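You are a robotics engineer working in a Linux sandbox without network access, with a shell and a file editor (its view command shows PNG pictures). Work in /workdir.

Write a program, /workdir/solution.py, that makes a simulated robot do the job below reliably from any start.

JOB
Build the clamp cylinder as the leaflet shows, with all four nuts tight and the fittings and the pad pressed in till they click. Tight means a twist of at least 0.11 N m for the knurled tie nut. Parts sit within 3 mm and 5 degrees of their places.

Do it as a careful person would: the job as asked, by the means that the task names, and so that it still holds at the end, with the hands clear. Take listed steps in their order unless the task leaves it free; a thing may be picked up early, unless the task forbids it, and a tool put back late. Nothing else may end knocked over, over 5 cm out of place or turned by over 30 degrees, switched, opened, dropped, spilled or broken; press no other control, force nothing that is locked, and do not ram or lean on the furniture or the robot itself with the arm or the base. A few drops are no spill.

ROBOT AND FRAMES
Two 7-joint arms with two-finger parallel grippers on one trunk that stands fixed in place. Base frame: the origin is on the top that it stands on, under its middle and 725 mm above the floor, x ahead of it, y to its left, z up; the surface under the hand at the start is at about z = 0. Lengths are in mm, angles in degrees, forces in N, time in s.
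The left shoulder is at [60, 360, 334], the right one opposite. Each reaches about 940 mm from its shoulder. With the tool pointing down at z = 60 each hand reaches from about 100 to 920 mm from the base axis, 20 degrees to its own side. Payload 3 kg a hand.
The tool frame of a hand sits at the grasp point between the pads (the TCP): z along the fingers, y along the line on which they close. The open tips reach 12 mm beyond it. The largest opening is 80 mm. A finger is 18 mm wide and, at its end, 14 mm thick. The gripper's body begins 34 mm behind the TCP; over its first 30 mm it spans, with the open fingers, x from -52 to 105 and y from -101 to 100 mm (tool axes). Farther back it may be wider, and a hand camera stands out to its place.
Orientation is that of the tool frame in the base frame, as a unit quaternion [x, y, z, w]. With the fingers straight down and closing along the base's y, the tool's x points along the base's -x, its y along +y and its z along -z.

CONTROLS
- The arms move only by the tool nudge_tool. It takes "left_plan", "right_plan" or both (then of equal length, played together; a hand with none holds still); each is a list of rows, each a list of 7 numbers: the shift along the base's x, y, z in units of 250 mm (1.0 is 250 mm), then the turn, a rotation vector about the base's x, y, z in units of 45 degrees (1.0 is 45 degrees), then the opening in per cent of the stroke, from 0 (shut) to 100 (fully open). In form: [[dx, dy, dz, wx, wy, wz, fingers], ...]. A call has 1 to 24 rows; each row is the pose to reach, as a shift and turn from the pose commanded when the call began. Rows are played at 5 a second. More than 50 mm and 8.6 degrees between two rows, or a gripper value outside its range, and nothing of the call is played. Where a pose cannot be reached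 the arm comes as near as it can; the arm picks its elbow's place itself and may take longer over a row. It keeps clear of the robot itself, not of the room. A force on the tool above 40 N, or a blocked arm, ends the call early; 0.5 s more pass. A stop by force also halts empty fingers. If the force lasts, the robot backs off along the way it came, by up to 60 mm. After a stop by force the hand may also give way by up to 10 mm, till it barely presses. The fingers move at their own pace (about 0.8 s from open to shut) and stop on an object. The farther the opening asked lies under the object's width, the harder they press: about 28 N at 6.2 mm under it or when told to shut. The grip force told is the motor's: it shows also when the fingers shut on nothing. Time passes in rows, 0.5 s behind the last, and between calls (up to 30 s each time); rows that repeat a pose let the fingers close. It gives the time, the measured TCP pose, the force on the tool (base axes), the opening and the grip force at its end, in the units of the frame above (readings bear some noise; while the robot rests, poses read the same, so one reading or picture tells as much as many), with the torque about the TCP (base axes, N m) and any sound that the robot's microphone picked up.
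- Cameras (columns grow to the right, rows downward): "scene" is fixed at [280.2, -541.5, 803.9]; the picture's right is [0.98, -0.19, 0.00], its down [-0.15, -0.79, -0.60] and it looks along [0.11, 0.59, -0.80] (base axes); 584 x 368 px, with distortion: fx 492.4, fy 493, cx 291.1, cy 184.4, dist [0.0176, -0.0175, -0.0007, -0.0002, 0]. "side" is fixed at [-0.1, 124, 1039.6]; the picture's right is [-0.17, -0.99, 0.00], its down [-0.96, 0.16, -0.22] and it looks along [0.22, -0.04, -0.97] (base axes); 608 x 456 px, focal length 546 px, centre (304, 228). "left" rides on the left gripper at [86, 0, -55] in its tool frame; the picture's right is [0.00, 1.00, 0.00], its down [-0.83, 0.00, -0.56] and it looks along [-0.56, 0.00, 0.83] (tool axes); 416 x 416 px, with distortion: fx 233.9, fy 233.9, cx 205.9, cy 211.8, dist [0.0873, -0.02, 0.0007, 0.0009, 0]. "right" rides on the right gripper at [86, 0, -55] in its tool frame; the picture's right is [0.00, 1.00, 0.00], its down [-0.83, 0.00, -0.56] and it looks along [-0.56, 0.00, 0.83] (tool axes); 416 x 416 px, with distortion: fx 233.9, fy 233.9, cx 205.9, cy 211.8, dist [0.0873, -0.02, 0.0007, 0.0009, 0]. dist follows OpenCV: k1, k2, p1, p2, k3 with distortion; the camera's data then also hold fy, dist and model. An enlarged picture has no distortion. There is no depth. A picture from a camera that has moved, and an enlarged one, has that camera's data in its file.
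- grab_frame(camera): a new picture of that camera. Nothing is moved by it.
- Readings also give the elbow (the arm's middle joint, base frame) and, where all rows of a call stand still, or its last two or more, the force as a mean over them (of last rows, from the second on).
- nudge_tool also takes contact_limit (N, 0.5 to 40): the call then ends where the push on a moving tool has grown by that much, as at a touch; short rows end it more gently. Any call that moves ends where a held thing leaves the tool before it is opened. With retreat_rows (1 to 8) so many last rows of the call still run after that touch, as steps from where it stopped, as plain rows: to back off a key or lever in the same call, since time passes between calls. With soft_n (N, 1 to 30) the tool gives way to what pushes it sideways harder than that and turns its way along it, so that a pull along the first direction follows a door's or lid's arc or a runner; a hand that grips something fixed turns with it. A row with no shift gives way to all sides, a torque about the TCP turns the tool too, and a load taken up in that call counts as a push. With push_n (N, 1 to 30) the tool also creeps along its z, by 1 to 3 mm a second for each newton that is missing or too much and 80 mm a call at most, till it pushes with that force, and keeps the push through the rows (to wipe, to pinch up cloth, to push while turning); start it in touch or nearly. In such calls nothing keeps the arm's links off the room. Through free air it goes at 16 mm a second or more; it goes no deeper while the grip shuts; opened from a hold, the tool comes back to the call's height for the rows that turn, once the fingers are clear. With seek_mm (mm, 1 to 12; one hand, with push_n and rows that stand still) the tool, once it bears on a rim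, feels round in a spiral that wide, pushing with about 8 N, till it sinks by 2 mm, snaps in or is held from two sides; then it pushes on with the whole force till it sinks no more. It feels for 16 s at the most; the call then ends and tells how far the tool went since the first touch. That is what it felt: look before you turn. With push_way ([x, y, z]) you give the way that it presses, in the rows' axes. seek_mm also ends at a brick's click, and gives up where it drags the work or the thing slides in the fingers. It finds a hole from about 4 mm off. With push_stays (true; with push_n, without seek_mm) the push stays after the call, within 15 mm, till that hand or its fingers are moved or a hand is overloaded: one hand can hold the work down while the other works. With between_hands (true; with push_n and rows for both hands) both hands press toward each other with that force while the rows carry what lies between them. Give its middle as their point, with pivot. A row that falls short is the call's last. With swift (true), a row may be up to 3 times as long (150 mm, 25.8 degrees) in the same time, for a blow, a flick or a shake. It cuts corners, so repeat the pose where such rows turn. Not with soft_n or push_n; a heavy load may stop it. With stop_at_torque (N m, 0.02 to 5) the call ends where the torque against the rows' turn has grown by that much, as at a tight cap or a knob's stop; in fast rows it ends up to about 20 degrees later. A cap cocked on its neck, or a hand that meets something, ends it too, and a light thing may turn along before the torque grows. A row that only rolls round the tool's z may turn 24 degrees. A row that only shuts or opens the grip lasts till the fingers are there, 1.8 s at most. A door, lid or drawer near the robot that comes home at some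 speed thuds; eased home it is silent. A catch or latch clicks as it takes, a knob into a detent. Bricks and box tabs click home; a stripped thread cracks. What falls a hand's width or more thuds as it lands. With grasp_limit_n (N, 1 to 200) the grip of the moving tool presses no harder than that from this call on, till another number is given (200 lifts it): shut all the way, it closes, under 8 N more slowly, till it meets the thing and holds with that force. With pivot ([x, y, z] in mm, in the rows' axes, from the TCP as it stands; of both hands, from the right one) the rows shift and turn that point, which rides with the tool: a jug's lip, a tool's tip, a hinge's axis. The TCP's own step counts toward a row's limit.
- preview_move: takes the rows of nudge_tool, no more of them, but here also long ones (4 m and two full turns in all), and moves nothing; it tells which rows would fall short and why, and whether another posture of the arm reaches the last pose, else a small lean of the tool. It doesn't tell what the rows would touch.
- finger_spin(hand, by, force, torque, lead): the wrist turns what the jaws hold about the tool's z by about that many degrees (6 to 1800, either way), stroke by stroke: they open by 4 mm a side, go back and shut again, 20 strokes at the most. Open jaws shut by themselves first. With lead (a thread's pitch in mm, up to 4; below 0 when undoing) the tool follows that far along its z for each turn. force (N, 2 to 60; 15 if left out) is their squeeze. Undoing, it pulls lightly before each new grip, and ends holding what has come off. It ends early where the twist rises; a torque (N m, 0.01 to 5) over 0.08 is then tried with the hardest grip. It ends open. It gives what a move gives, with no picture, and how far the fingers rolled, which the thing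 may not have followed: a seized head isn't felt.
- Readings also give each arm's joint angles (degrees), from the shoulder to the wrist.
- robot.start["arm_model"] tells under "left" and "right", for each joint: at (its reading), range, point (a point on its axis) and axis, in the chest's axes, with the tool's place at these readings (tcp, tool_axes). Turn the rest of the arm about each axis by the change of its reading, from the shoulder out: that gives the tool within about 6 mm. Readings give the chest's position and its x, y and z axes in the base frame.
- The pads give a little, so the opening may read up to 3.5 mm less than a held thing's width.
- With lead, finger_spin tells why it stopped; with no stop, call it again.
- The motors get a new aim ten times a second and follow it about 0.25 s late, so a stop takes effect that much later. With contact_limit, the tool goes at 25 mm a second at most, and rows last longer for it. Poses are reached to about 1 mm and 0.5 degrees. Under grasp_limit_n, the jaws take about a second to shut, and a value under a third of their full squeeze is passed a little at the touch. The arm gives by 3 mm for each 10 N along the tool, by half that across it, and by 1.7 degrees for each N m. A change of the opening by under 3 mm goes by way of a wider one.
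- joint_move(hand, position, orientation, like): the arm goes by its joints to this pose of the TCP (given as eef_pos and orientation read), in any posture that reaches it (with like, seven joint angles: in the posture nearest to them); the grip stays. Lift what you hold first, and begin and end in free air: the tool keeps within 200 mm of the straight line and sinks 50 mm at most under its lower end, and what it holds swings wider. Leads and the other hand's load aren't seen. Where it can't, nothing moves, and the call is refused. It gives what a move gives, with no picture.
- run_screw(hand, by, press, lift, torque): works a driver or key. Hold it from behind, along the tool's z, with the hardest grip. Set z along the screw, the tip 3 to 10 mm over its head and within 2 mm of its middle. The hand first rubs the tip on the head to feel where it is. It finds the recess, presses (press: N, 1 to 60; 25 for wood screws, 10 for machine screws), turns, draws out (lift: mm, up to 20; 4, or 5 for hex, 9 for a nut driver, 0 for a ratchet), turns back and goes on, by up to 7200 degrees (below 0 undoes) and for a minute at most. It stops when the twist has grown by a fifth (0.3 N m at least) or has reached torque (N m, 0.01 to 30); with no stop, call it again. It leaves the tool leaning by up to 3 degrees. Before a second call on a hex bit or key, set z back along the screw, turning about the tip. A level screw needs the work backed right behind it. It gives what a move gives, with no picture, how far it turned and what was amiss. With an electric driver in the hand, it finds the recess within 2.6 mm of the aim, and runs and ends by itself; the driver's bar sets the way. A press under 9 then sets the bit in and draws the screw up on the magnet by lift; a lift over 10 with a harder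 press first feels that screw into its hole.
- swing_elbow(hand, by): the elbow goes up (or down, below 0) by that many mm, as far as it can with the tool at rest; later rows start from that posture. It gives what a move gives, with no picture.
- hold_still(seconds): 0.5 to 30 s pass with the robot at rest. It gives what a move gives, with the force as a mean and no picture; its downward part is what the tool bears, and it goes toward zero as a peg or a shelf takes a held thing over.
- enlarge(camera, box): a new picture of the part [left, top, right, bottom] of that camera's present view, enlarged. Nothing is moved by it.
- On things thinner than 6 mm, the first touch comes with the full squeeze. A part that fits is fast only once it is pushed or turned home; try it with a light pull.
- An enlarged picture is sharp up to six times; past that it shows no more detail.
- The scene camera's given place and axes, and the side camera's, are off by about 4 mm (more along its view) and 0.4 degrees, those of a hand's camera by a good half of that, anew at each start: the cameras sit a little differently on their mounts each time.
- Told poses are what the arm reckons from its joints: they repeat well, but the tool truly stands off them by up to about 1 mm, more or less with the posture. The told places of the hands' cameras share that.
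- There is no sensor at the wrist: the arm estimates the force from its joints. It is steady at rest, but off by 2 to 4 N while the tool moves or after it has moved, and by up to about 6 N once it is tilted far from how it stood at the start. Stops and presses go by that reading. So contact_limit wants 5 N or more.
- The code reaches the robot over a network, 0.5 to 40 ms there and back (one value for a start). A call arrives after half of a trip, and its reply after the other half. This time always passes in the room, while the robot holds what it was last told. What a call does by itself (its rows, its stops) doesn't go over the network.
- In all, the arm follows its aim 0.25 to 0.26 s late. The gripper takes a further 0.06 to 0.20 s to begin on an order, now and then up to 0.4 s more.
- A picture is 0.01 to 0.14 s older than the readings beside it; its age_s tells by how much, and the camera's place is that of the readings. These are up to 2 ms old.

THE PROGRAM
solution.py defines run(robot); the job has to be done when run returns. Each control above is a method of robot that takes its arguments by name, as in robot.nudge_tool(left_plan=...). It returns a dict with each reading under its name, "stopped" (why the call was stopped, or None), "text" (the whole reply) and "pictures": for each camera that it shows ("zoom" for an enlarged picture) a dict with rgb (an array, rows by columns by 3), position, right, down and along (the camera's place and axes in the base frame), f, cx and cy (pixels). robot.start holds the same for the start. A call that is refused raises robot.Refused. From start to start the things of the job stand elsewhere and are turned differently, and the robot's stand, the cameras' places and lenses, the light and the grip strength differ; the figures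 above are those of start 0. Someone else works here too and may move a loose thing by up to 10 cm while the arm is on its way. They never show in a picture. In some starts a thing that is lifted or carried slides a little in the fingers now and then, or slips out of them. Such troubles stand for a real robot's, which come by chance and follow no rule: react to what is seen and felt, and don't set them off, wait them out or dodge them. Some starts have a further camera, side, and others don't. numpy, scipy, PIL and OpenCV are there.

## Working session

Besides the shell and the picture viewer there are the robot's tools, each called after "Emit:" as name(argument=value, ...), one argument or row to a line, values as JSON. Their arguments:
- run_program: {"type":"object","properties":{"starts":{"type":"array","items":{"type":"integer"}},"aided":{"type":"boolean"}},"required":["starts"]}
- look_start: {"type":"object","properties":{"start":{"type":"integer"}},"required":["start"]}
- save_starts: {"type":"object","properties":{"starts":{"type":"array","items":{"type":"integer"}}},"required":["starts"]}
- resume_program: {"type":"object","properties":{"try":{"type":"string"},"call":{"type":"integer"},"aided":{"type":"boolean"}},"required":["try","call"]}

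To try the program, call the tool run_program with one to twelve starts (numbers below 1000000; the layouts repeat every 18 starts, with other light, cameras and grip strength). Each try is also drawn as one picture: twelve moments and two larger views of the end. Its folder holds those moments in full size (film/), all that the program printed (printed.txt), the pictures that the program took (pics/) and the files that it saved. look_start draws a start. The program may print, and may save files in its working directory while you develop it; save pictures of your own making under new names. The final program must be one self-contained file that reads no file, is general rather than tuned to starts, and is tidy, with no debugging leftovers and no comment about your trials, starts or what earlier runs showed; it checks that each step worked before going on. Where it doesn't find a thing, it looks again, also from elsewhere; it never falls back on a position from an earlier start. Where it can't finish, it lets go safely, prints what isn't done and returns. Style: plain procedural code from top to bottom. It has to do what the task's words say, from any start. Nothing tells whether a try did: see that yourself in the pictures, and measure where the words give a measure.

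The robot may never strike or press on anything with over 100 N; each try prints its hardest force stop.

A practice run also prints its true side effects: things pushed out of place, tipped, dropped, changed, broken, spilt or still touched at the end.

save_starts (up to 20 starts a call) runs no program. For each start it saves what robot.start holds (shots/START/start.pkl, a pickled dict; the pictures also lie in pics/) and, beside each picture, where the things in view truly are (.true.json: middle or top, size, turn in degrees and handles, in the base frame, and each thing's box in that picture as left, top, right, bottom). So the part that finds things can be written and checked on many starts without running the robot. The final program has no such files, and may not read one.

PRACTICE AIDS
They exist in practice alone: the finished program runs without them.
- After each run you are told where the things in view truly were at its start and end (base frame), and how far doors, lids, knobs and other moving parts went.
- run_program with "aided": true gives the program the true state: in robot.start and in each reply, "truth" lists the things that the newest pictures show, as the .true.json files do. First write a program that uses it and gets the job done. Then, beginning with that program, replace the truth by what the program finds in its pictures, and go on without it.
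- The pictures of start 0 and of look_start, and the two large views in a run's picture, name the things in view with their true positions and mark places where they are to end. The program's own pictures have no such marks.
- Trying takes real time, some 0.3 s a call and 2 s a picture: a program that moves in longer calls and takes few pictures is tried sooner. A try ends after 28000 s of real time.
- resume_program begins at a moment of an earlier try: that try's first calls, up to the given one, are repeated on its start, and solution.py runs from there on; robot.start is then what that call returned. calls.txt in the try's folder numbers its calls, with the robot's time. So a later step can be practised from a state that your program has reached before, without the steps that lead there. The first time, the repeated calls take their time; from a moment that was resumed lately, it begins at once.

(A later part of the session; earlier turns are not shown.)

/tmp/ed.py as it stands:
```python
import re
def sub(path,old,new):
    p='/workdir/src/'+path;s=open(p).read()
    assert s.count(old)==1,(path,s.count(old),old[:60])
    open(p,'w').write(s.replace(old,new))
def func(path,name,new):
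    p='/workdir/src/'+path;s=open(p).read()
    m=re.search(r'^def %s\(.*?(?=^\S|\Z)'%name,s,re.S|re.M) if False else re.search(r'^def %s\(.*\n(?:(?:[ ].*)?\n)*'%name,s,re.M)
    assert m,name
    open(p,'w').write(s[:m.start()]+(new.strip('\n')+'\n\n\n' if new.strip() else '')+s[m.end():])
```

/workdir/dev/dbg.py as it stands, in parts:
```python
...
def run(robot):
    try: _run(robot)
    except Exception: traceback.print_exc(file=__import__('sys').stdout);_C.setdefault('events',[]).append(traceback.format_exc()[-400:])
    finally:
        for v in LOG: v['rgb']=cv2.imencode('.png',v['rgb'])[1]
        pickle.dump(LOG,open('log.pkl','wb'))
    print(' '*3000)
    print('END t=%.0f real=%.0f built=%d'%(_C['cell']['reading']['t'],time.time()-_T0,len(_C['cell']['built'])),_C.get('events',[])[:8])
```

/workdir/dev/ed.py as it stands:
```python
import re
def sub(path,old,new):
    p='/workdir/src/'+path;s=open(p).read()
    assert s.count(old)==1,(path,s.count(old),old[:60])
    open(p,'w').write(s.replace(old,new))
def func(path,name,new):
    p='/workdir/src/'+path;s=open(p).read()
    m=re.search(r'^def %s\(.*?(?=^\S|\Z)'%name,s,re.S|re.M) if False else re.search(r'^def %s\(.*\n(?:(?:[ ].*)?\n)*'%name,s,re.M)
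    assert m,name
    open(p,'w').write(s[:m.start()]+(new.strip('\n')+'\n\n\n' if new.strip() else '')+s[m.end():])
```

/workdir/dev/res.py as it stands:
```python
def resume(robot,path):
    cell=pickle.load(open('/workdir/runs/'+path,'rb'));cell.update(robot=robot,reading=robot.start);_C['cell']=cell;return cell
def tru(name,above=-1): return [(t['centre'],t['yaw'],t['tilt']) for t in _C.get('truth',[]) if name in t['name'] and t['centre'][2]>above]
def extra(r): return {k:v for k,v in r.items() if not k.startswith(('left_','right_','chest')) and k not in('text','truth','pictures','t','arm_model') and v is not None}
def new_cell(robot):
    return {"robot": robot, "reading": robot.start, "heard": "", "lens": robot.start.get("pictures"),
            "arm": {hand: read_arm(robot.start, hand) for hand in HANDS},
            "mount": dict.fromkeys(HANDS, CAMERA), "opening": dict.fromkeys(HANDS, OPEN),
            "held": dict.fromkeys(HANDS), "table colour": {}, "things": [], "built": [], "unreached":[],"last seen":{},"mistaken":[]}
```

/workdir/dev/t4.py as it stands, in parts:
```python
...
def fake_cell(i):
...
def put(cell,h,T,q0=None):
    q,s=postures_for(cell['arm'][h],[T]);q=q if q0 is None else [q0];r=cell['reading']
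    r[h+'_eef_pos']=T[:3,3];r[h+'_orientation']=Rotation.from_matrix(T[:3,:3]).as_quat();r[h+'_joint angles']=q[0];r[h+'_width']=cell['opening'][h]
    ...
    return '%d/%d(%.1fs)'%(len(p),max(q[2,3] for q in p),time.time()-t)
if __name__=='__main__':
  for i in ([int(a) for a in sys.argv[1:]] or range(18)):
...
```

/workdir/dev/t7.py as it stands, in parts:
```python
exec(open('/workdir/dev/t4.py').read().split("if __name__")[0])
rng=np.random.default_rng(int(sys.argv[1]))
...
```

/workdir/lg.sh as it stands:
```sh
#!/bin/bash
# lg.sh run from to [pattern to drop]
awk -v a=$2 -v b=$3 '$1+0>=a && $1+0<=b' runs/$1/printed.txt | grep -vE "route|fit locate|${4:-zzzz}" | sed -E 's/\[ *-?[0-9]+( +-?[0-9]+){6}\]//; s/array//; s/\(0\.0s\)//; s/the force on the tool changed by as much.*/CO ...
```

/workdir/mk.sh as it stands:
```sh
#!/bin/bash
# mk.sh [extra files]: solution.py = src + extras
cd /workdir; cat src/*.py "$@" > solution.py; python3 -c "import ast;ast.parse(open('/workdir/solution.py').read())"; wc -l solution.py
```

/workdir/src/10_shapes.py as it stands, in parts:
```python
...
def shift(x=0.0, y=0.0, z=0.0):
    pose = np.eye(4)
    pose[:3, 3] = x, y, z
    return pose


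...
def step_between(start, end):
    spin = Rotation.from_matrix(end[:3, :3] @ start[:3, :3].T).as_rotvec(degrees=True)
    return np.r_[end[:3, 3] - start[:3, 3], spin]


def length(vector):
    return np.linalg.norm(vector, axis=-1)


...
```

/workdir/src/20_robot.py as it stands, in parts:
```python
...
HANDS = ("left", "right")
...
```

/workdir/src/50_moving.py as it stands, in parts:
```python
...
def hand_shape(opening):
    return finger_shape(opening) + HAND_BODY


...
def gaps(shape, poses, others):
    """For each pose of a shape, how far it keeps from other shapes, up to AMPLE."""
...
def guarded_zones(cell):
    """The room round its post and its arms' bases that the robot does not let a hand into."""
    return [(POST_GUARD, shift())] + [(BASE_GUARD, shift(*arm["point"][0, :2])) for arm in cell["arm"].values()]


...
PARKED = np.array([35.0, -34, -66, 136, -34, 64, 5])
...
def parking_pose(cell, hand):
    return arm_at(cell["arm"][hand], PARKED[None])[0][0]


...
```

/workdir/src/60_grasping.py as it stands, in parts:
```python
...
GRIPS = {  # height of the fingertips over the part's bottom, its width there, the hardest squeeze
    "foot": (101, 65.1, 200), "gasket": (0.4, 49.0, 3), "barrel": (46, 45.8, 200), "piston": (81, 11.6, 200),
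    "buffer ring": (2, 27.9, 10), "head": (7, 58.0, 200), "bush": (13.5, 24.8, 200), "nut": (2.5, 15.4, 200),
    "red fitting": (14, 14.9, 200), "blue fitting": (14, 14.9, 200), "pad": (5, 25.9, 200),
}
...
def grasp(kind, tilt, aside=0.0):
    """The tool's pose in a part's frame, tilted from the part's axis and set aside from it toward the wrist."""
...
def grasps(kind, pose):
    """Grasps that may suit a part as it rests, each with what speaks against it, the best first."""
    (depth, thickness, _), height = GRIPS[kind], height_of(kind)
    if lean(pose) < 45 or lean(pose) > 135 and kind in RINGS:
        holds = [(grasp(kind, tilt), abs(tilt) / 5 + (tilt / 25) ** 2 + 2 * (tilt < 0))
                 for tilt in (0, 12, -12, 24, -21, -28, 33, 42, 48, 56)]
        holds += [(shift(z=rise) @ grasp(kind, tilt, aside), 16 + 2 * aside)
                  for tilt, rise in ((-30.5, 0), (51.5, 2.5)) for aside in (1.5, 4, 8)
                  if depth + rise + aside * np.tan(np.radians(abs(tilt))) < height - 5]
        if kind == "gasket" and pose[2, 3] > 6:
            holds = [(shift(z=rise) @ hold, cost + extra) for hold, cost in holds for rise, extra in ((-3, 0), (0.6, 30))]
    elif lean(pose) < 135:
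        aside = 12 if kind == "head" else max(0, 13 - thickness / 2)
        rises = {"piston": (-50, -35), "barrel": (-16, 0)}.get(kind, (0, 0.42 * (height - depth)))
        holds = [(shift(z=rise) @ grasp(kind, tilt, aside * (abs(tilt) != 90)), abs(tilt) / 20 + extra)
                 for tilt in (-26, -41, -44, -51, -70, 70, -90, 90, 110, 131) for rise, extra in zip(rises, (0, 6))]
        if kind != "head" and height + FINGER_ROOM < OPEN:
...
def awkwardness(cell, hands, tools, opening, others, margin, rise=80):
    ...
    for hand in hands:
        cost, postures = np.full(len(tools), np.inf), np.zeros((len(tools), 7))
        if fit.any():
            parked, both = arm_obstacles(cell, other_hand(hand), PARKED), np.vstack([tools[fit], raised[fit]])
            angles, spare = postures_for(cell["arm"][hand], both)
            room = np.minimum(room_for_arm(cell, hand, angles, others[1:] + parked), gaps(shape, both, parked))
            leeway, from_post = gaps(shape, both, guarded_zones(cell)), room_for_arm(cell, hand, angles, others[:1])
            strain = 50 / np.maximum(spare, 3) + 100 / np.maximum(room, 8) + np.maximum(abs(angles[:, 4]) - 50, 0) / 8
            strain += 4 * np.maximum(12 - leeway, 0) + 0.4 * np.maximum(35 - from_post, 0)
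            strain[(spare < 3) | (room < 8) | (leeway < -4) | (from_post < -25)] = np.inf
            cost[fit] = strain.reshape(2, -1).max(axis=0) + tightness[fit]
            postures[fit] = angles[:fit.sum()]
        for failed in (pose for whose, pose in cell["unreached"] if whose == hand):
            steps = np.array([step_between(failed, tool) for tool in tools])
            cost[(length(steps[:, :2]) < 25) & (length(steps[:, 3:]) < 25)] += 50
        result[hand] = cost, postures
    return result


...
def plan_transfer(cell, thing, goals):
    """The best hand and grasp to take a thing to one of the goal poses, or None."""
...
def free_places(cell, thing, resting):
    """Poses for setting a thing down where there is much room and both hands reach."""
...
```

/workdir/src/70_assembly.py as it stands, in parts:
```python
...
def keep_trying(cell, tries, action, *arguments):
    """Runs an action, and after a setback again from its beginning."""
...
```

```bash
cd /workdir; ./lg.sh 031_start86 170 212 | head -70; grep -n "is_seated" runs/031_start74/printed.txt | head -12
```

```text
 171.7 #99 r joint 0 [317.8, 170.5, 173.3] F [1.1, -0.2, 0.2] w 23.8 0.0 
 171.7 fit close_in v54 0.63 [ 0.3 -1.4 0. 0. 0. 0. ]
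 171.7 fit_in_views ('[317.8 170.4 0. ] h100 l0', ([-0.2, 1.1, 0. , 0. , 0. , -0. ])) 
 173.4 #102 r nudge 5 [317.6, 170.9, 118.3] F [1.7, -0.3, 1.9] w 23.8 0.0 
 173.4 fit close_in v55 0.62 [ 0.1 -1.1 0. 0. 0. -0. ]
 173.4 fit_in_views ('[317.7 170.5 0. ] h100 l0', ([-0.1, 1.1, 0. , 0. , 0. , -0. ])) 
 175.2 #104 r nudge 6 {'cl': 8} [317.9, 170.6, 93.8] F [0.6, 0.1, 0.0] w 23.8 0.1 
 176.5 #105 r nudge 2 [318.0, 170.6, 93.8] F [1.3, -0.2, -1.2] w 11.5 35.4 
 176.5 forget piston 
 176.5 fit check_grip v56 0.61 [ 1.1 -0.1 -0.3 0. -0.1 -0. ]
 177.7 #107 r nudge 3 [317.7, 169.8, 123.5] F [1.1, 0.3, -1.8] w 11.5 35.1 
 177.7 hides_foot False 
 179.7 #108 r nudge 7 [419.7, 282.3, 262.0] F [-1.0, 1.1, -1.4] w 11.5 34.7 
 179.7 fit_in_views ('[419.5 280.1 -1.1] h28 l0', ([-0. , 0.1, -0.1, 0. , 0. , -0.1])) 
 179.7 fit check_grip v58 0.57 [ 0.1 0.1 -0.1 0. -0.1 -0. ]
 181.2 #111 r nudge 4 [419.1, 280.0, 219.7] F [2.1, -1.3, -1.2] w 11.5 34.7 
 181.2 hides_foot False 
 181.2 fit_in_views ('[419.7 280. -0.5] h28 l0', ([-0.1, 0.1, -0.2, 0. , 0. , -0. ])) (0.1s)
 181.2 fit_in_views ('[419.7 279.8 33.5] h28 l0', ([ 0. , -0.2, 0. , 0. , 0. , -0. ])) 
 182.2 #113 r nudge 1 [420.2, 280.1, 217.7] F [3.1, -1.5, -0.7] w 11.5 35.7 
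 182.2 line_up [419.7 279.8 39.5] h118 l0 (7.8s)
 187.5 #114 r nudge 24 {'cl': 6} [419.8, 279.6, 147.1] F [1.6, 1.4, -1.0] w 11.5 35.3 
 189.0 #115 r nudge 5 {'cl': 6} [419.8, 279.9, 133.8] F [1.4, 0.8, -0.1] w 11.5 34.7 
 189.0 lower want 0.0 got 0.5 off [0.2 0.3] (7.5s)
 190.1 #116 r nudge 1 [419.9, 280.1, 132.8] F [1.6, 0.5, -0.7] w 23.5 0.1 
 191.2 #117 r nudge 3 [419.8, 280.4, 177.8] F [2.9, 0.9, 0.8] w 23.5 0.1 
 191.2 fit_in_views ('[420. 280.2 -0.7] h28 l0', ([-0. , 0.1, -0. , 0. , 0. , -0. ])) 
 191.2 fit is_seated v61 0.52 [-0. -0.2 -0.1 0. 0. -0. ]
 191.2 is_seated True (2.0s)
 191.2 add_part ========== buffer ring call 119 real 300
 191.2 plan_transfer ('right', 103, 'tilt 30', '[167.8 315.3 0. ] h0 l0') (0.8s)
 194.2 #120 r nudge 7 [173.4, 313.2, 95.1] F [2.5, 0.7, 0.1] w 39.5 0.0 
 195.8 #121 r joint 0 [174.4, 313.1, 95.8] F [1.3, 0.7, 0.2] w 39.5 0.1 
 195.8 fit close_in v63 0.73 [-0.1 -0.8 0. 0. 0. 0.5]
 195.8 fit_in_views ('[167.7 314.5 0. ] h161 l0', ([-0., 0., 0., 0., 0., -0.])) 
 196.9 #124 r nudge 6 [173.3, 312.0, 87.2] F [2.3, -0.6, -0.3] w 39.5 0.1 
 196.9 !! Setback in close_in: the fingers do not get to the part
 198.0 #125 r nudge 3 [173.7, 311.9, 131.9] F [2.0, -1.0, -0.3] w 39.5 0.1 
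 198.0 add_part ========== buffer ring call 125 real 308
 198.0 plan_transfer ('right', 152, 'tilt 30', '[167.7 314.5 0. ] h160 l0') (0.9s)
 199.9 #126 r nudge 1 [173.1, 312.7, 95.7] F [2.5, 0.4, -0.4] w 39.5 0.0 
 199.9 fit close_in v65 0.74 [ 0.2 -0.1 0. 0. 0. -0.2]
 199.9 fit_in_views ('[167.9 314.4 0. ] h160 l0', ([-0., -0., 0., 0., 0., -0.])) 
 201.0 #129 r nudge 6 [174.6, 312.1, 87.3] F [1.6, 0.9, 1.0] w 39.5 0.0 
 201.0 !! Setback in close_in: the fingers do not get to the part
 202.1 #130 r nudge 3 [174.5, 312.3, 132.3] F [1.5, -0.4, 1.0] w 39.5 0.1 
 202.1 add_part ========== buffer ring call 130 real 314
 202.1 plan_transfer ('right', 201, 'tilt 30', '[167.9 314.4 0. ] h160 l0') (0.9s)
 203.8 #131 r nudge 1 [174.1, 312.2, 96.1] F [2.4, -0.4, 0.8] w 39.5 0.0 
 203.8 fit close_in v67 0.71 [-0.3 0.1 0. 0. 0. -0. ]
 203.8 fit_in_views ('[167.6 314.4 0. ] h160 l0', ([-0., -0., 0., 0., 0., -0.])) 
 204.7 #134 r nudge 5 [173.9, 312.1, 88.2] F [2.1, 1.4, 0.9] w 39.5 0.0 
 204.7 !! Setback in close_in: the fingers do not get to the part
 205.8 #135 r nudge 3 [173.9, 311.7, 132.6] F [2.5, 0.3, 0.5] w 39.5 0.1 
 205.8 add_part ========== buffer ring call 135 real 319
 205.8 plan_transfer ('right', 252, 'tilt 30', '[167.6 314.4 0. ] h160 l0') (0.9s)
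 207.4 #136 r nudge 1 [173.7, 313.4, 96.0] F [1.3, 0.3, -0.2] w 39.5 0.1 
 207.4 fit close_in v69 0.71 [0. 0. 0. 0. 0. 0.]
 207.4 fit_in_views ('[167.6 314.5 0. ] h160 l0', ([ 0., -0., 0., 0., 0., -0.])) 
 208.6 #139 r nudge 6 [173.9, 311.3, 87.5] F [1.3, 0.0, -1.5] w 39.5 0.0 
 208.6 !! Setback in close_in: the fingers do not get to the part
 209.7 #140 r nudge 3 [173.9, 311.2, 132.2] F [3.2, 1.7, -0.8] w 39.5 0.1 
 209.7 add_part ========== buffer ring call 140 real 324
 209.7 plan_transfer ('right', 302, 'tilt 30', '[167.6 314.5 0. ] h160 l0') (0.9s)
 211.4 #141 r nudge 1 [174.0, 312.8, 97.0] F [1.7, 0.3, 0.5] w 39.5 0.0 
 211.4 fit close_in v71 0.73 [-0.1 -0.1 0. 0. 0. -0.3]
 211.4 fit_in_views ('[167.5 314.3 0. ] h160 l0', ([-0., -0., 0., 0., 0., -0.])) 
71:  71.5     fit is_seated v37 0.73 [ 0.9  0.4  0.6  0.   0.  -0. ]
72:  71.5   is_seated True (2.1s)
107:  98.2     fit is_seated v47 0.70 [0.1 0.4 0.1 0.  0.  0. ]
108:  98.2   is_seated True (2.0s)
143: 122.9     fit is_seated v56 0.55 [ 0.6  0.8 -0.   0.   0.   0. ]
144: 122.9   is_seated True (1.8s)
182: 156.3     fit is_seated v65 0.62 [-0.7  0.9  0.3  0.   0.   0. ]
183: 156.3   is_seated True (2.0s)
217: 183.7     fit is_seated v76 0.66 [-0.8  0.2  0.7  0.   0.  -0.3]
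218: 183.7   is_seated True (2.3s)
259: 221.1     fit is_seated v86 0.64 [-0.6  0.1  0.7  0.   0.  -0. ]
260: 221.1   is_seated True (1.9s)
```

```bash
cd /workdir; grep -n "=====" runs/028_start32/printed.txt | head -8; awk '/===== buffer/{f=1} /===== head/{f=0} f' runs/028_start32/printed.txt | grep -vE "route|fit locate" | head -24 | cut -c1-200; echo; grep -E "#12[0-4] " runs/031_start86/printed.txt; grep "plan_transfer" runs/031_start86/printed.txt | tail -5; grep -E " l (joint|nudge)" runs/031_start86/printed.txt | tail -3
```

```text
32:   5.7 place_foot ========== foot call 32 real 82
66:  85.5 add_part ========== gasket call 51 real 177
100: 107.6 add_part ========== barrel call 73 real 214
137: 141.1 add_part ========== piston call 97 real 262
176: 177.9 add_part ========== buffer ring call 122 real 313
276: 301.8 add_part ========== head call 192 real 499
304: 326.6 add_part ========== head call 213 real 551
327: 356.5 add_part ========== head call 230 real 605
 177.9 add_part ========== buffer ring call 122 real 313
 177.9   plan_transfer ('right', 61, 'tilt 30', '[169.  312.8   0. ] h-0 l0') (0.9s)
 184.3    #123 r nudge 23  [178.4, 309.3, 97.6] F [-1.4, -1.1, 0.6] w 39.6 0.0 [ 35  52  45  98  -6  40 -87]  
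 186.4    #124 r joint 0  [178.9, 309.1, 97.9] F [-1.8, -1.4, -0.7] w 39.6 0.0 [  75   40   -1   96   42   49 -115]  
 186.4   recognise v65 ['nut', 'pad'] -> None (1.4s)
 186.4     fit close_in v66 0.76 [-0.9  1.1  0.   0.   0.  -0. ]
 186.4   fit_in_views ('[168.1 313.9   0. ] h160 l0', array([-0., -0.,  0.,  0.,  0., -0.])) (0.0s)
 188.9    #128 r nudge 4  [177.7, 310.5, 31.4] F [-1.5, -1.1, 0.9] w 39.6 0.0 [  74   48    1   93   43   44 -118]  
 188.9     fit close_in v67 0.66 [-1.6  1.7  0.   0.   0.   0.1]
 188.9   fit_in_views ('[166.6 315.4   0. ] h160 l0', array([ 0.1, -0.1,  0. ,  0. ,  0. , -0. ])) (0.1s)
 190.2    #130 r nudge 3 {'contact_limit': 8} [177.1, 311.4, 17.8] F [-2.2, -1.4, -0.3] w 39.6 0.1 [  73   50    1   91   43   44 -118]  
 192.1    #131 r nudge 2  [177.1, 311.4, 17.8] F [-2.0, -1.3, -0.2] w 26.6 7.8 [  73   50    1   91   43   44 -118]  
 192.1   forget buffer ring (0.0s)
 192.1     fit check_grip v68 0.70 [ 0.2  0.3 -0.5 -0.   1.4 -0. ]
 193.4    #133 r nudge 3  [176.6, 311.6, 48.1] F [-1.5, -0.8, -1.7] w 26.6 7.7 [  75   46    0   93   44   46 -117]  
 195.6    #134 r nudge 8  [384.1, 269.6, 206.8] F [-1.4, -1.4, -1.3] w 26.6 7.4 [ 72  29 -13 102  49  38 -83]  
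 195.6     fit check_grip v69 0.62 [-0.1  0.1  0.1  0.  -0.5 -0. ]
 195.6   fit_in_views ('[381.1 280.   -1.2] h108 l0', array([ 0.1,  0. , -0. ,  0. ,  0. , -0.2])) (0.1s)
 196.9    #137 r nudge 3  [385.1, 269.6, 165.1] F [-2.3, -2.1, 0.3] w 26.6 7.6 [ 70  33 -10 102  53  34 -88]  
 196.9   fit_in_views ('[381.7 280.3  -0.5] h108 l0', array([-0.2, -0.1, -0.2,  0. ,  0. ,  0.2])) (0.1s)
 196.9   fit_in_views ('[382.3 280.   39.5] h108 l0', array([ 0.5, -0.3,  0. ,  0. ,  0. ,  0. ])) (0.0s)
 197.8    #139 r nudge 1  [386.0, 268.8, 161.8] F [-1.7, -0.9, 0.8] w 26.6 7.5 [ 70  33 -10 101  52  34 -87]  
 197.8   line_up [382.3 280.   55.5] h108 l0 (11.0s)
 200.6    #140 r nudge 11 {'contact_limit': 6} [385.2, 269.7, 130.0] F [-1.8, -1.8, 1.2] w 26.6 7.2 [ 68  37  -8 101  55  32 -90]  

 194.2    #120 r nudge 7  [173.4, 313.2, 95.1] F [2.5, 0.7, 0.1] w 39.5 0.0 [ 48  46  31  97  11  41 -98]  
 195.8    #121 r joint 0  [174.4, 313.1, 95.8] F [1.3, 0.7, 0.2] w 39.5 0.1 [  75   41   -1   95   42   49 -115]  
 196.9    #124 r nudge 6  [173.3, 312.0, 87.2] F [2.3, -0.6, -0.3] w 39.5 0.1 [  75   42    0   95   43   48 -116]  
 281.6   plan_transfer ('right', 1101, 'tilt 30', '[167.8 314.2   0. ] h160 l0') (1.8s)
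 286.4   plan_transfer ('right', 1151, 'tilt 30', '[167.8 314.5   0. ] h160 l0') (2.0s)
 291.2   plan_transfer ('right', 1205, 'tilt 30', '[167.  314.5   0. ] h160 l0') (1.9s)
 296.0   plan_transfer ('right', 1253, 'tilt 30', '[167.6 314.5   0. ] h160 l0') (2.0s)
 300.9   plan_transfer ('right', 1302, 'tilt 30', '[167.6 314.5   0. ] h160 l0') (1.9s)
 155.8    #92 l nudge 6  [420.6, 280.8, 170.1] F [-4.2, 0.4, 0.8] w 58.0 0.0 [  0 -13  13 161   5  32 -53]  
 160.4    #95 l nudge 11  [428.6, 632.3, 300.2] F [-0.9, -0.4, 0.7] w 58.0 0.0 [-31 -13  -5 137   0  55 -20]  
 163.1    #96 l joint 0  [429.4, 631.6, 299.9] F [-1.1, 0.1, 1.1] w 58.0 0.0 [ 36 -35 -67 135 -35  64   6]  
```

```bash
cd /workdir && grep -l preview_move dev/*.py; cat dev/e24.py; cat dev/p1.py
```

```text
dev/base0.py
dev/e22.py
dev/p1.py
def _run(robot):
    cell=resume(robot,'019_start13/cell_220.pkl');h='left';cell['opening'][h]=20
    plan=plan_turning(cell,cell['built'][-1]);plan['axis'][:3,3]=[245.6,-92.5,109.9];plan['nut']['at']=plan['nut']['at']-[0,0,5.6]
    M=lambda:cell['reading'][h+'_moment'][2]
    def rollto(a,n,**k):
        a0=step_between(plan['axis'],tool_pose(cell,h))[5]
        return play(cell,h,[[0,0,0,0,0,(a-a0)*(i+1)/n] for i in range(n)],**k)
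    roll_through(cell,plan,23,[(24,20)])
    for k in range(5):
        roll_through(cell,plan,17,[(24,20),(24,0),(-24,0),(-24,20)]);print('RES pre',tru('nut',50))
    for op,n,A,N in ((20,5,.15,10),(0,5,.3,12),(0,16,.3,7)):
      centre_on_nut(cell,plan);o=[]
      for k in range(N):
        roll_through(cell,plan,17,[(20,20),(20,op)]);call(cell,'hold_still',seconds=.5);m0=M()
        th=max(.02,A-m0);r=rollto(-20,n,stop_at_torque=th);m1=M();a=step_between(plan['axis'],tool_pose(cell,h))[5]
        if not r['stopped'] and op:
            call(cell,'hold_still',seconds=.5);m2=M();call(cell,'hold_still',seconds=1);m3=M()
        else: m2=m3=0
        set_fingers(cell,h,20)
        print('RES',op,n,'m0 %.2f level %.2f'%(m0,m0+th),'STOP %d'%a if r['stopped'] else 'no',m1,m2,m3,'open',M(),tru('nut',50)[0][1] if tru('nut',50) else '')
        A+=.04 if r['stopped'] else -.04
    for lim in (8,12,16):
        roll_through(cell,plan,19.5,[(0,20)]);set_fingers(cell,h,0,grasp_limit_n=lim);call(cell,'hold_still',seconds=1);o=[cell['reading'][h+'_grip_force'],width(cell,h),tool_pose(cell,h)[2,3],force(cell,h)[2]]
        for k in range(7):
            nudge(cell,h,[0,0,-2],1);o+=[tool_pose(cell,h)[2,3],force(cell,h)[2]]
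            if o[-2]<126 or o[-1]>33: break
        set_fingers(cell,h,20,grasp_limit_n=200);print('RES slide',lim,np.array(o),force(cell,h))

def _run(robot):
    import re
    cell=_C['cell']=new_cell(robot);out=[]
    for hand in HANDS: nudge(cell, hand, [0, 0, 390 - tool_pose(cell, hand)[2, 3]], 45)
    hand='right';cell['opening'][hand]=40
    take_over(cell,'right')
    for tilt in (0,51.5,-30):
      travel(cell,'right',shift(420,100,330)@pointing_down(130 if tilt<0 else -20))
      for b in (23,50,75):
        line=[]
        for z in (0,15,40,80,130,200):
            S=tool_pose(cell,hand);R=[330]+list(np.linspace(215 if tilt==0 else 150,175 if tilt==0 else 100,21)+(0 if z<100 else 1)*np.linspace(70,0,21))
            P=[shift(60,360)@turn(z=-b)@shift(r,0,2.5+z)@turn(z=180*(tilt<0))@grasp('buffer ring',tilt,4) for r in R]
            t=robot.preview_move(**{hand+'_plan':[row(step_between(S,p),40) for p in P]})['text']
            m=re.search(r'\(row (\d+): ([^;]*);',t);k=int(m.group(1))-1 if m else len(P)
            out.append((tilt,b,z,P,k,t));line.append('z%d:%s%s'%(z,'%.0f'%R[k-1] if k else 'X',m.group(2)[-4:] if m else ''))
        _p(tilt,b,line)
    pickle.dump(out,open('probe.pkl','wb'))
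    def tuck(hand,q):
        T=arm_at(cell['arm'][hand],np.array([q],float))[0][0]
        call(cell,'joint_move',hand=hand,position=T[:3,3].tolist(),orientation=Rotation.from_matrix(T[:3,:3]).as_quat().tolist(),like=list(q))
    tuck('left',[10,-25,-50,140,-20,55,0]);tuck('left',[40,-20,-80,135,-25,50,0])
    call(cell,'hold_still',seconds=2);_p(joints(cell,'left'))
```

```bash
cd /workdir && cat > /tmp/e.py <<'EOF'
exec(open('/workdir/dev/ed.py').read())
sub('60_grasping.py','''grasp(kind, tilt, aside), 16 + 2 * aside)
                  for tilt, rise in ((-30.5, 0), (51.5, 2.5)) for aside in (1.5, 4, 8)
                  if depth + rise + aside * np.tan(np.radians(abs(tilt))) < height - 5]''','''grasp(kind, tilt, aside), 18 + aside ** 2 / 2)
                  for tilt, rise in ((-30.5, 0), (51.5, 2.5)) for aside in (1.5, 4, 6, 8)
                  if depth + rise + aside * np.tan(np.radians(abs(tilt))) < height - 3]''')
sub('60_grasping.py','''            strain += 4 * np.maximum(12 - leeway, 0) + 0.4 * np.maximum(35 - from_post, 0)''',
'''            strain += 3 * np.maximum(12 - leeway, 0) + 15 * np.maximum(2 - leeway, 0) + 0.4 * np.maximum(35 - from_post, 0)''')
sub('60_grasping.py','''            steps = np.array([step_between(failed, tool) for tool in tools])
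            cost[(length(steps[:, :2]) < 25) & (length(steps[:, 3:]) < 25)] += 50''','''            apart = length(np.array([step_between(failed, tool) for tool in tools]) * [1, 1, 0, 1, 1, 1])
            cost += 40 * (apart < 28) + 30 * (apart < 2)''')
EOF
python3 /tmp/e.py && ./mk.sh; cat > dev/t11.py <<'EOF'
exec(open('/workdir/dev/t4.py').read().split("if __name__")[0])
for i in range(18):
    cell=fake_cell(i)
    for h in HANDS: put(cell,h,parking_pose(cell,h),PARKED)
    for t in list(cell['things']):
        if t['kind'] in GRIPS and t['kind']!='foot':
            d=min(length(t['pose'][:2,3]-c) for c in ([60,360],[60,-360]))
            if d<175 or length(t['pose'][:2,3])<140:
                c2=dict(cell,things=[t]);p=plan_transfer(c2,t,free_places(c2,t,shift()))
                if not p: print(i,t['kind'],t['pose'][:2,3],'NONE');continue
                T=p['start']@p['hold']
                print(i,t['kind'],t['pose'][:2,3],round(d),p['hand'],round(p['cost']),'tilt',round(np.degrees(np.arcsin(p['hold'][2,0]))),'off',p['hold'][:3,3],'leeway',gaps(hand_shape(40),[T,shift(z=40)@T,shift(z=80)@T],guarded_zones(cell)))
EOF
python3 dev/t11.py; ./lg.sh 030_start58 0 400 | grep -A14 "== buffer" | head -40 | grep -E "plan_tr|nudge"
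```

```text
1926 solution.py
0 gasket [209. 270.] 174 right 49 tilt -12 off [-1.04  0.   13.86] leeway [30. 30. 30.]
2 buffer ring [ 88. 224.] 139 left 40 tilt 51 off [ 5.41  0.   17.39] leeway [13.4 27.4 27.4]
3 pad [194. 388.] 137 right 37 tilt -30 off [-4.04  0.   18.43] leeway [13.22 13.22 13.72]
4 buffer ring [ 99. 240.] 126 left 67 tilt 51 off [ 5.41  0.   17.39] leeway [ 2.33 16.33 16.33]
4 red fitting [ 97. -29.] 333 left 35 tilt 48 off [ 3.72  0.   27.07] leeway [19.59 19.59 19.59]
5 piston [131.  22.] 345 right 22 tilt 33 off [ 2.72  0.   94.43] leeway [21.54 21.54 21.54]
6 head [ 112.45 -205.82] 163 right 45 tilt 42 off [ -0.   -26.35  20.29] leeway [30. 30. 30.]
9 nut [ 222. -310.] 170 left 21 tilt -12 off [-1.04  0.   15.36] leeway [26.08 26.08 26.82]
12 buffer ring [179. 236.] 172 right 19 tilt 24 off [ 2.03  0.   15.34] leeway [12.95 13.94 13.88]
14 buffer ring [167. 315.] 116 right 112 tilt -30 off [-10.54   0.    15.43] leeway [ 1.11  1.11 15.11]
14 red fitting [102. 199.] 166 right 29 tilt 42 off [ 3.35  0.   27.29] leeway [14.15 14.15 17.74]
14 blue fitting [173. 234.] 169 right 22 tilt -21 off [-1.79  0.   27.26] leeway [27.53 27.53 29.6 ]
16 gasket [208. 285.] 166 right 50 tilt -12 off [-1.04  0.   13.86] leeway [23.17 23.17 30.  ]
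17 buffer ring [ 58. 517.] 157 left 34 tilt 48 off [ 3.72  0.   15.07] leeway [24.34 30.   30.  ]
17 bush [ 94. -20.] 342 left 41 tilt 48 off [ 3.72  0.   26.57] leeway [14.81 14.81 14.81]
17 nut [129. 214.] 161 right 27 tilt 42 off [ 3.35  0.   15.79] leeway [18.59 21.6  21.49]
 284.4 plan_transfer None (0.6s)
 284.4 plan_transfer None (0.6s)
 288.8 #215 r nudge 11 [138.1, 178.0, 177.1] F [0.3, 3.4, -0.6] w 23.4 0.1 
 290.5 plan_transfer None (0.6s)
 290.5 plan_transfer None (0.6s)
 290.5 plan_transfer ('right', 97, 'tilt 30', '[ 99.8 238.8 0. ] h-7 l0') (0.7s)
 295.2 #223 r nudge 7 [100.0, 234.9, 95.6] F [-2.6, 1.2, -2.8] w 39.5 0.1 
 298.5 #227 r nudge 4 [99.7, 234.6, 32.1] F [0.2, 0.0, -3.4] w 39.5 0.0 
 299.9 #229 r nudge 4 {'cl': 8} [98.8, 234.5, 15.2] F [-0.2, -0.3, -3.0] w 39.5 0.1 
 301.9 #230 r nudge 2 [98.8, 234.4, 15.3] F [-1.7, 0.2, -2.6] w 27.3 10.5 
```

```bash
cd /workdir && cat > dev/e30.py <<'EOF'

def _run(robot):
    cell=resume(robot,'031_start86/cell_119.pkl')
    for number in (3,4): keep_trying(cell,4,do_step,number)
EOF
./mk.sh dev/dbg.py dev/res.py dev/e30.py; sed -n 117,121p runs/031_start86/calls.txt | cut -c1-100
```

```text
2017 solution.py
117 191.2 s nudge_tool
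118 191.2 s enlarge
119 191.4 s enlarge
120 194.2 s nudge_tool
121 195.8 s joint_move
```

Emit:
resume_program(
  try="031_start86",
  call=119,
  aided=true,
)

```text
start 86: the program ran to its end; ended at 263 s after 53 calls; force stops 0; side effects: none; picture: runs/032_start86/film.png
truly, at the start (base frame, mm): cylinder foot middle [312.0, 285.0, 60.0], turned 3.0 degrees; barrel gasket middle [303.0, 394.0, 14.0], turned -121.0 degrees; cylinder barrel middle [380.0, 556.0, 30.0], turned -177.0 degrees; piston middle [318.0, 170.0, 50.0], turned 76.0 degrees; buffer ring middle [167.0, 315.0, 5.0], turned -43.0 degrees; cylinder head middle [99.0, 121.0, 10.0], turned 140.0 degrees; rod bush middle [459.0, 180.0, 11.0], turned 16.0 degrees; knurled tie nut middle [281.0, 85.0, 7.0], turned 76.0 degrees; knurled tie nut middle [490.0, -92.0, 7.0], turned 163.0 degrees; knurled tie nut middle [294.0, -85.0, 7.0], turned 80.0 degrees; knurled tie nut middle [290.0, 16.0, 7.0], turned -168.0 degrees; red air fitting middle [102.0, 199.0, 16.0], turned -162.0 degrees; blue air fitting middle [173.0, 234.0, 16.0], turned 129.0 degrees; pressure pad middle [400.0, 414.0, 9.0], turned -32.0 degrees; cylinder leaflet middle [623.0, 393.0, 133.0], turned -89.0 degrees; fitting block middle [445.0, 50.0, 10.0], turned -90.0 degrees
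truly, at the end (base frame, mm): cylinder foot middle [420.0, 281.0, 60.0], turned 28.0 degrees; barrel gasket middle [420.0, 282.0, 32.0], turned -154.0 degrees; cylinder barrel middle [420.0, 281.0, 64.0], turned 101.0 degrees; piston middle [420.0, 281.0, 90.0], turned 94.0 degrees; buffer ring middle [420.0, 281.0, 61.0], turned -76.0 degrees; cylinder head middle [434.0, 289.0, 100.0], turned 29.0 degrees; rod bush middle [459.0, 180.0, 11.0], turned 16.0 degrees; knurled tie nut middle [281.0, 85.0, 7.0], turned 76.0 degrees; knurled tie nut middle [490.0, -92.0, 7.0], turned 163.0 degrees; knurled tie nut middle [294.0, -85.0, 7.0], turned 80.0 degrees; knurled tie nut middle [290.0, 16.0, 7.0], turned -168.0 degrees; red air fitting middle [102.0, 199.0, 16.0], turned -162.0 degrees; blue air fitting middle [173.0, 234.0, 16.0], turned 129.0 degrees; pressure pad middle [400.0, 414.0, 9.0], turned -32.0 degrees; cylinder leaflet middle [623.0, 393.0, 133.0], turned -89.0 degrees; gasket rest middle [303.0, 394.0, 6.0], turned -121.0 degrees
                                                                                                                                                                                                                                                                                                                                                                                                                                                                                                                                                                                                                                                                                                                                                                                                                                                                                                                                                                                                                                                                                                                                                                                                                                                                                                                                                                                    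                                                                                                                                                                                                                                                                                                                                                                                                                                                                                                                                                                                                                                                                                                                                                                                                                                                                                                                                                                                                                                                                                                                                                                                 
END t=262 real=349 built=5 []
```

```bash
cd /workdir && ./lg.sh 032_start86 190 228 "fit_in_views|hides" | head -40; ./lg.sh 031_start88 180 200 | grep -E "rec|forget|!!|plan" | head; ./lg.sh 031_start79 505 516 | head -20
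```

```text
 191.4 add_part ========== buffer ring call 0 real 209
 191.4 plan_transfer ('right', 105, 'tilt 30', '[167.8 315.3 0. ] h0 l0') (1.4s)
 195.5 #1 r nudge 7 [177.4, 311.1, 94.0] F [2.1, 0.3, 0.9] w 39.5 0.0 
 197.1 #2 r joint 0 [177.4, 312.1, 94.4] F [2.3, 0.3, -0.1] w 39.5 0.1 
 197.1 recognise v1 ['nut'] [0] -> None (0.6s)
 197.1 fit close_in v2 0.72 [ 0. -1.1 0. 0. 0. 0.2]
 200.3 #6 r nudge 6 [178.1, 310.6, 32.4] F [2.1, 0.4, -0.1] w 39.5 0.2 
 200.3 fit close_in v3 0.67 [-0.2 0.1 0. 0. 0. -1.1]
 201.8 #8 r nudge 4 {'cl': 8} [177.0, 310.7, 15.8] F [4.2, 0.6, 0.0] w 39.5 0.0 
 203.7 #9 r nudge 2 [176.9, 310.7, 15.7] F [4.0, 0.6, 0.0] w 26.8 7.0 
 203.7 forget buffer ring 
 203.7 fit check_grip v4 0.47 [-0.7 -0.7 0.1 -0. 1.4 0. ]
 204.8 #11 r nudge 3 [177.9, 310.0, 45.3] F [2.9, 1.0, -1.0] w 26.8 6.6 
 207.1 #12 r nudge 8 [424.9, 272.4, 206.2] F [2.4, 0.9, 0.9] w 26.8 6.7 
 207.1 fit check_grip v6 0.67 [-0.2 0.4 -0.1 -0. -0.1 0. ]
 208.6 #15 r nudge 4 [424.4, 271.4, 162.6] F [2.2, 0.1, -0.1] w 26.8 6.7 
 209.6 #17 r nudge 1 [423.9, 272.2, 158.8] F [3.2, 2.1, 0.7] w 26.8 6.6 
 209.6 line_up [419.6 280.3 55. ] h118 l0 (10.5s)
 211.1 #18 r nudge 11 {'cl': 6} [424.3, 272.0, 152.5] F [2.0, 0.7, 1.6] w 26.8 7.0 row 5: CONTACT
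 212.2 #19 r nudge 3 {'push_n': 9} [424.4, 272.2, 149.1] F [2.3, 0.5, 5.8] w 26.5 6.9 
 213.4 #20 r nudge 8 {'cl': 6} [424.0, 271.9, 146.8] F [2.6, 0.7, 2.3] w 26.8 7.4 row 3: CONTACT
 214.5 #21 r nudge 3 {'push_n': 9} [424.4, 271.9, 145.8] F [2.5, 0.4, 8.0] w 26.8 6.6 
 224.3 #22 r nudge 3 {'push_n': 9, 'seek_mm': 3} [420.9, 275.6, 109.2] F [2.4, 0.7, 4.4] w 26.8 7.3 row 3: it sank and bears again, or is held from two sides; the command
 224.3 lower want 56.0 got 38.1 off [-3.1 3.3] (33.2s)
 225.2 #23 r nudge 1 [421.0, 275.5, 109.3] F [3.3, 0.7, 3.3] w 39.8 0.0 
 226.7 #24 r nudge 5 [420.6, 275.6, 169.7] F [3.1, 0.0, 1.4] w 39.8 0.1 
 226.7 fit is_seated v9 0.50 [-0.7 0.2 -0. 0. 0. -0. ]
 226.7 is_seated True (2.2s)
 226.7 add_part ========== head call 26 real 282
 226.7 plan_transfer ('right', 53, 'tilt 33', '[112. 110.8 -0. ] h140 l0') (4.1s)
 191.6 forget head 
 191.6 recognise v74 ['head'] [0] -> ('head', 0.66, '[ 372.9 -224. 0. ] h-169 l0') (2.2s)
 191.6 !! Setback in close_in: the part is no longer where it was seen
 195.1 plan_transfer ('left', 21, 'tilt 0', '[ 372.9 -224. 0. ] h-169 l0') (4.7s)
 505.4 #349 l nudge 6 [477.8, -323.3, 34.8] F [-1.3, 1.0, 1.8] w 27.5 0.1 
 505.4 fit close_in v183 0.70 [-0. -0.4 0. 0. 0. -0.5]
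 505.4 fit_in_views ('[ 479. -324.2 0. ] h139 l0', ([-0. , 0.1, 0. , 0. , 0. , -0. ])) 
 506.8 #351 l nudge 4 {'cl': 8} [478.0, -322.9, 15.0] F [-0.4, -1.2, 1.7] w 27.5 0.0 
 508.2 #352 l nudge 2 [478.7, -322.8, 15.1] F [-0.7, -0.6, 2.3] w 14.1 38.1 
 508.2 forget nut 
 508.2 fit check_grip v184 0.73 [ 0.8 0.1 -0.6 0. -1.3 0. ]
 509.4 #354 l nudge 3 [479.2, -323.1, 44.5] F [-1.2, -1.2, -0.2] w 14.1 37.8 
 509.4 hides_foot False (0.1s)
 511.8 #355 l nudge 8 [297.4, -159.9, 183.9] F [-0.9, -0.8, 0.1] w 14.1 38.2 
 513.2 #356 l joint 0 [297.8, -160.2, 184.2] F [-0.6, -0.4, 0.8] w 14.1 37.6 
 513.2 fit_in_views ('[ 278.3 -142.1 -1.9] h-6 l0', ([-1.1, 0.7, -1.5, 0. , 0. , -0.3])) (0.1s)
 513.2 fit check_grip v186 0.48 [-0.7 0.1 1.6 -0. 0.4 -0. ]
 513.2 fit check_grip v186 0.11 [ 0.7 0. 4.3 -0. 5.2 -0. ]
 513.2 fit check_grip v186 0.11 [-0.6 0.1 3.7 0. -0.5 0. ]
 513.2 fit check_grip v186 0.48 [ 0.9 0.1 1.8 -0. 6.3 -0. ]
 513.2 fit check_grip v186 0.48 [-0.7 0.1 1.6 -0. 0.3 -0. ]
 513.2 fit check_grip v186 0.27 [ 0.2 0.1 0.1 -0. 0.7 0. ]
 513.2 fit check_grip v186 0.37 [-1.4 0. 0.9 0. -0.2 0. ]
 513.2 fit check_grip v186 0.18 [-0.4 0.1 -1. 0. -2.2 0. ]
```

```bash
cd /workdir && sed -i "s/    print(' '\*3000)/    print(' '*1700)/" dev/dbg.py && ./mk.sh dev/dbg.py
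```

```text
2004 solution.py
```

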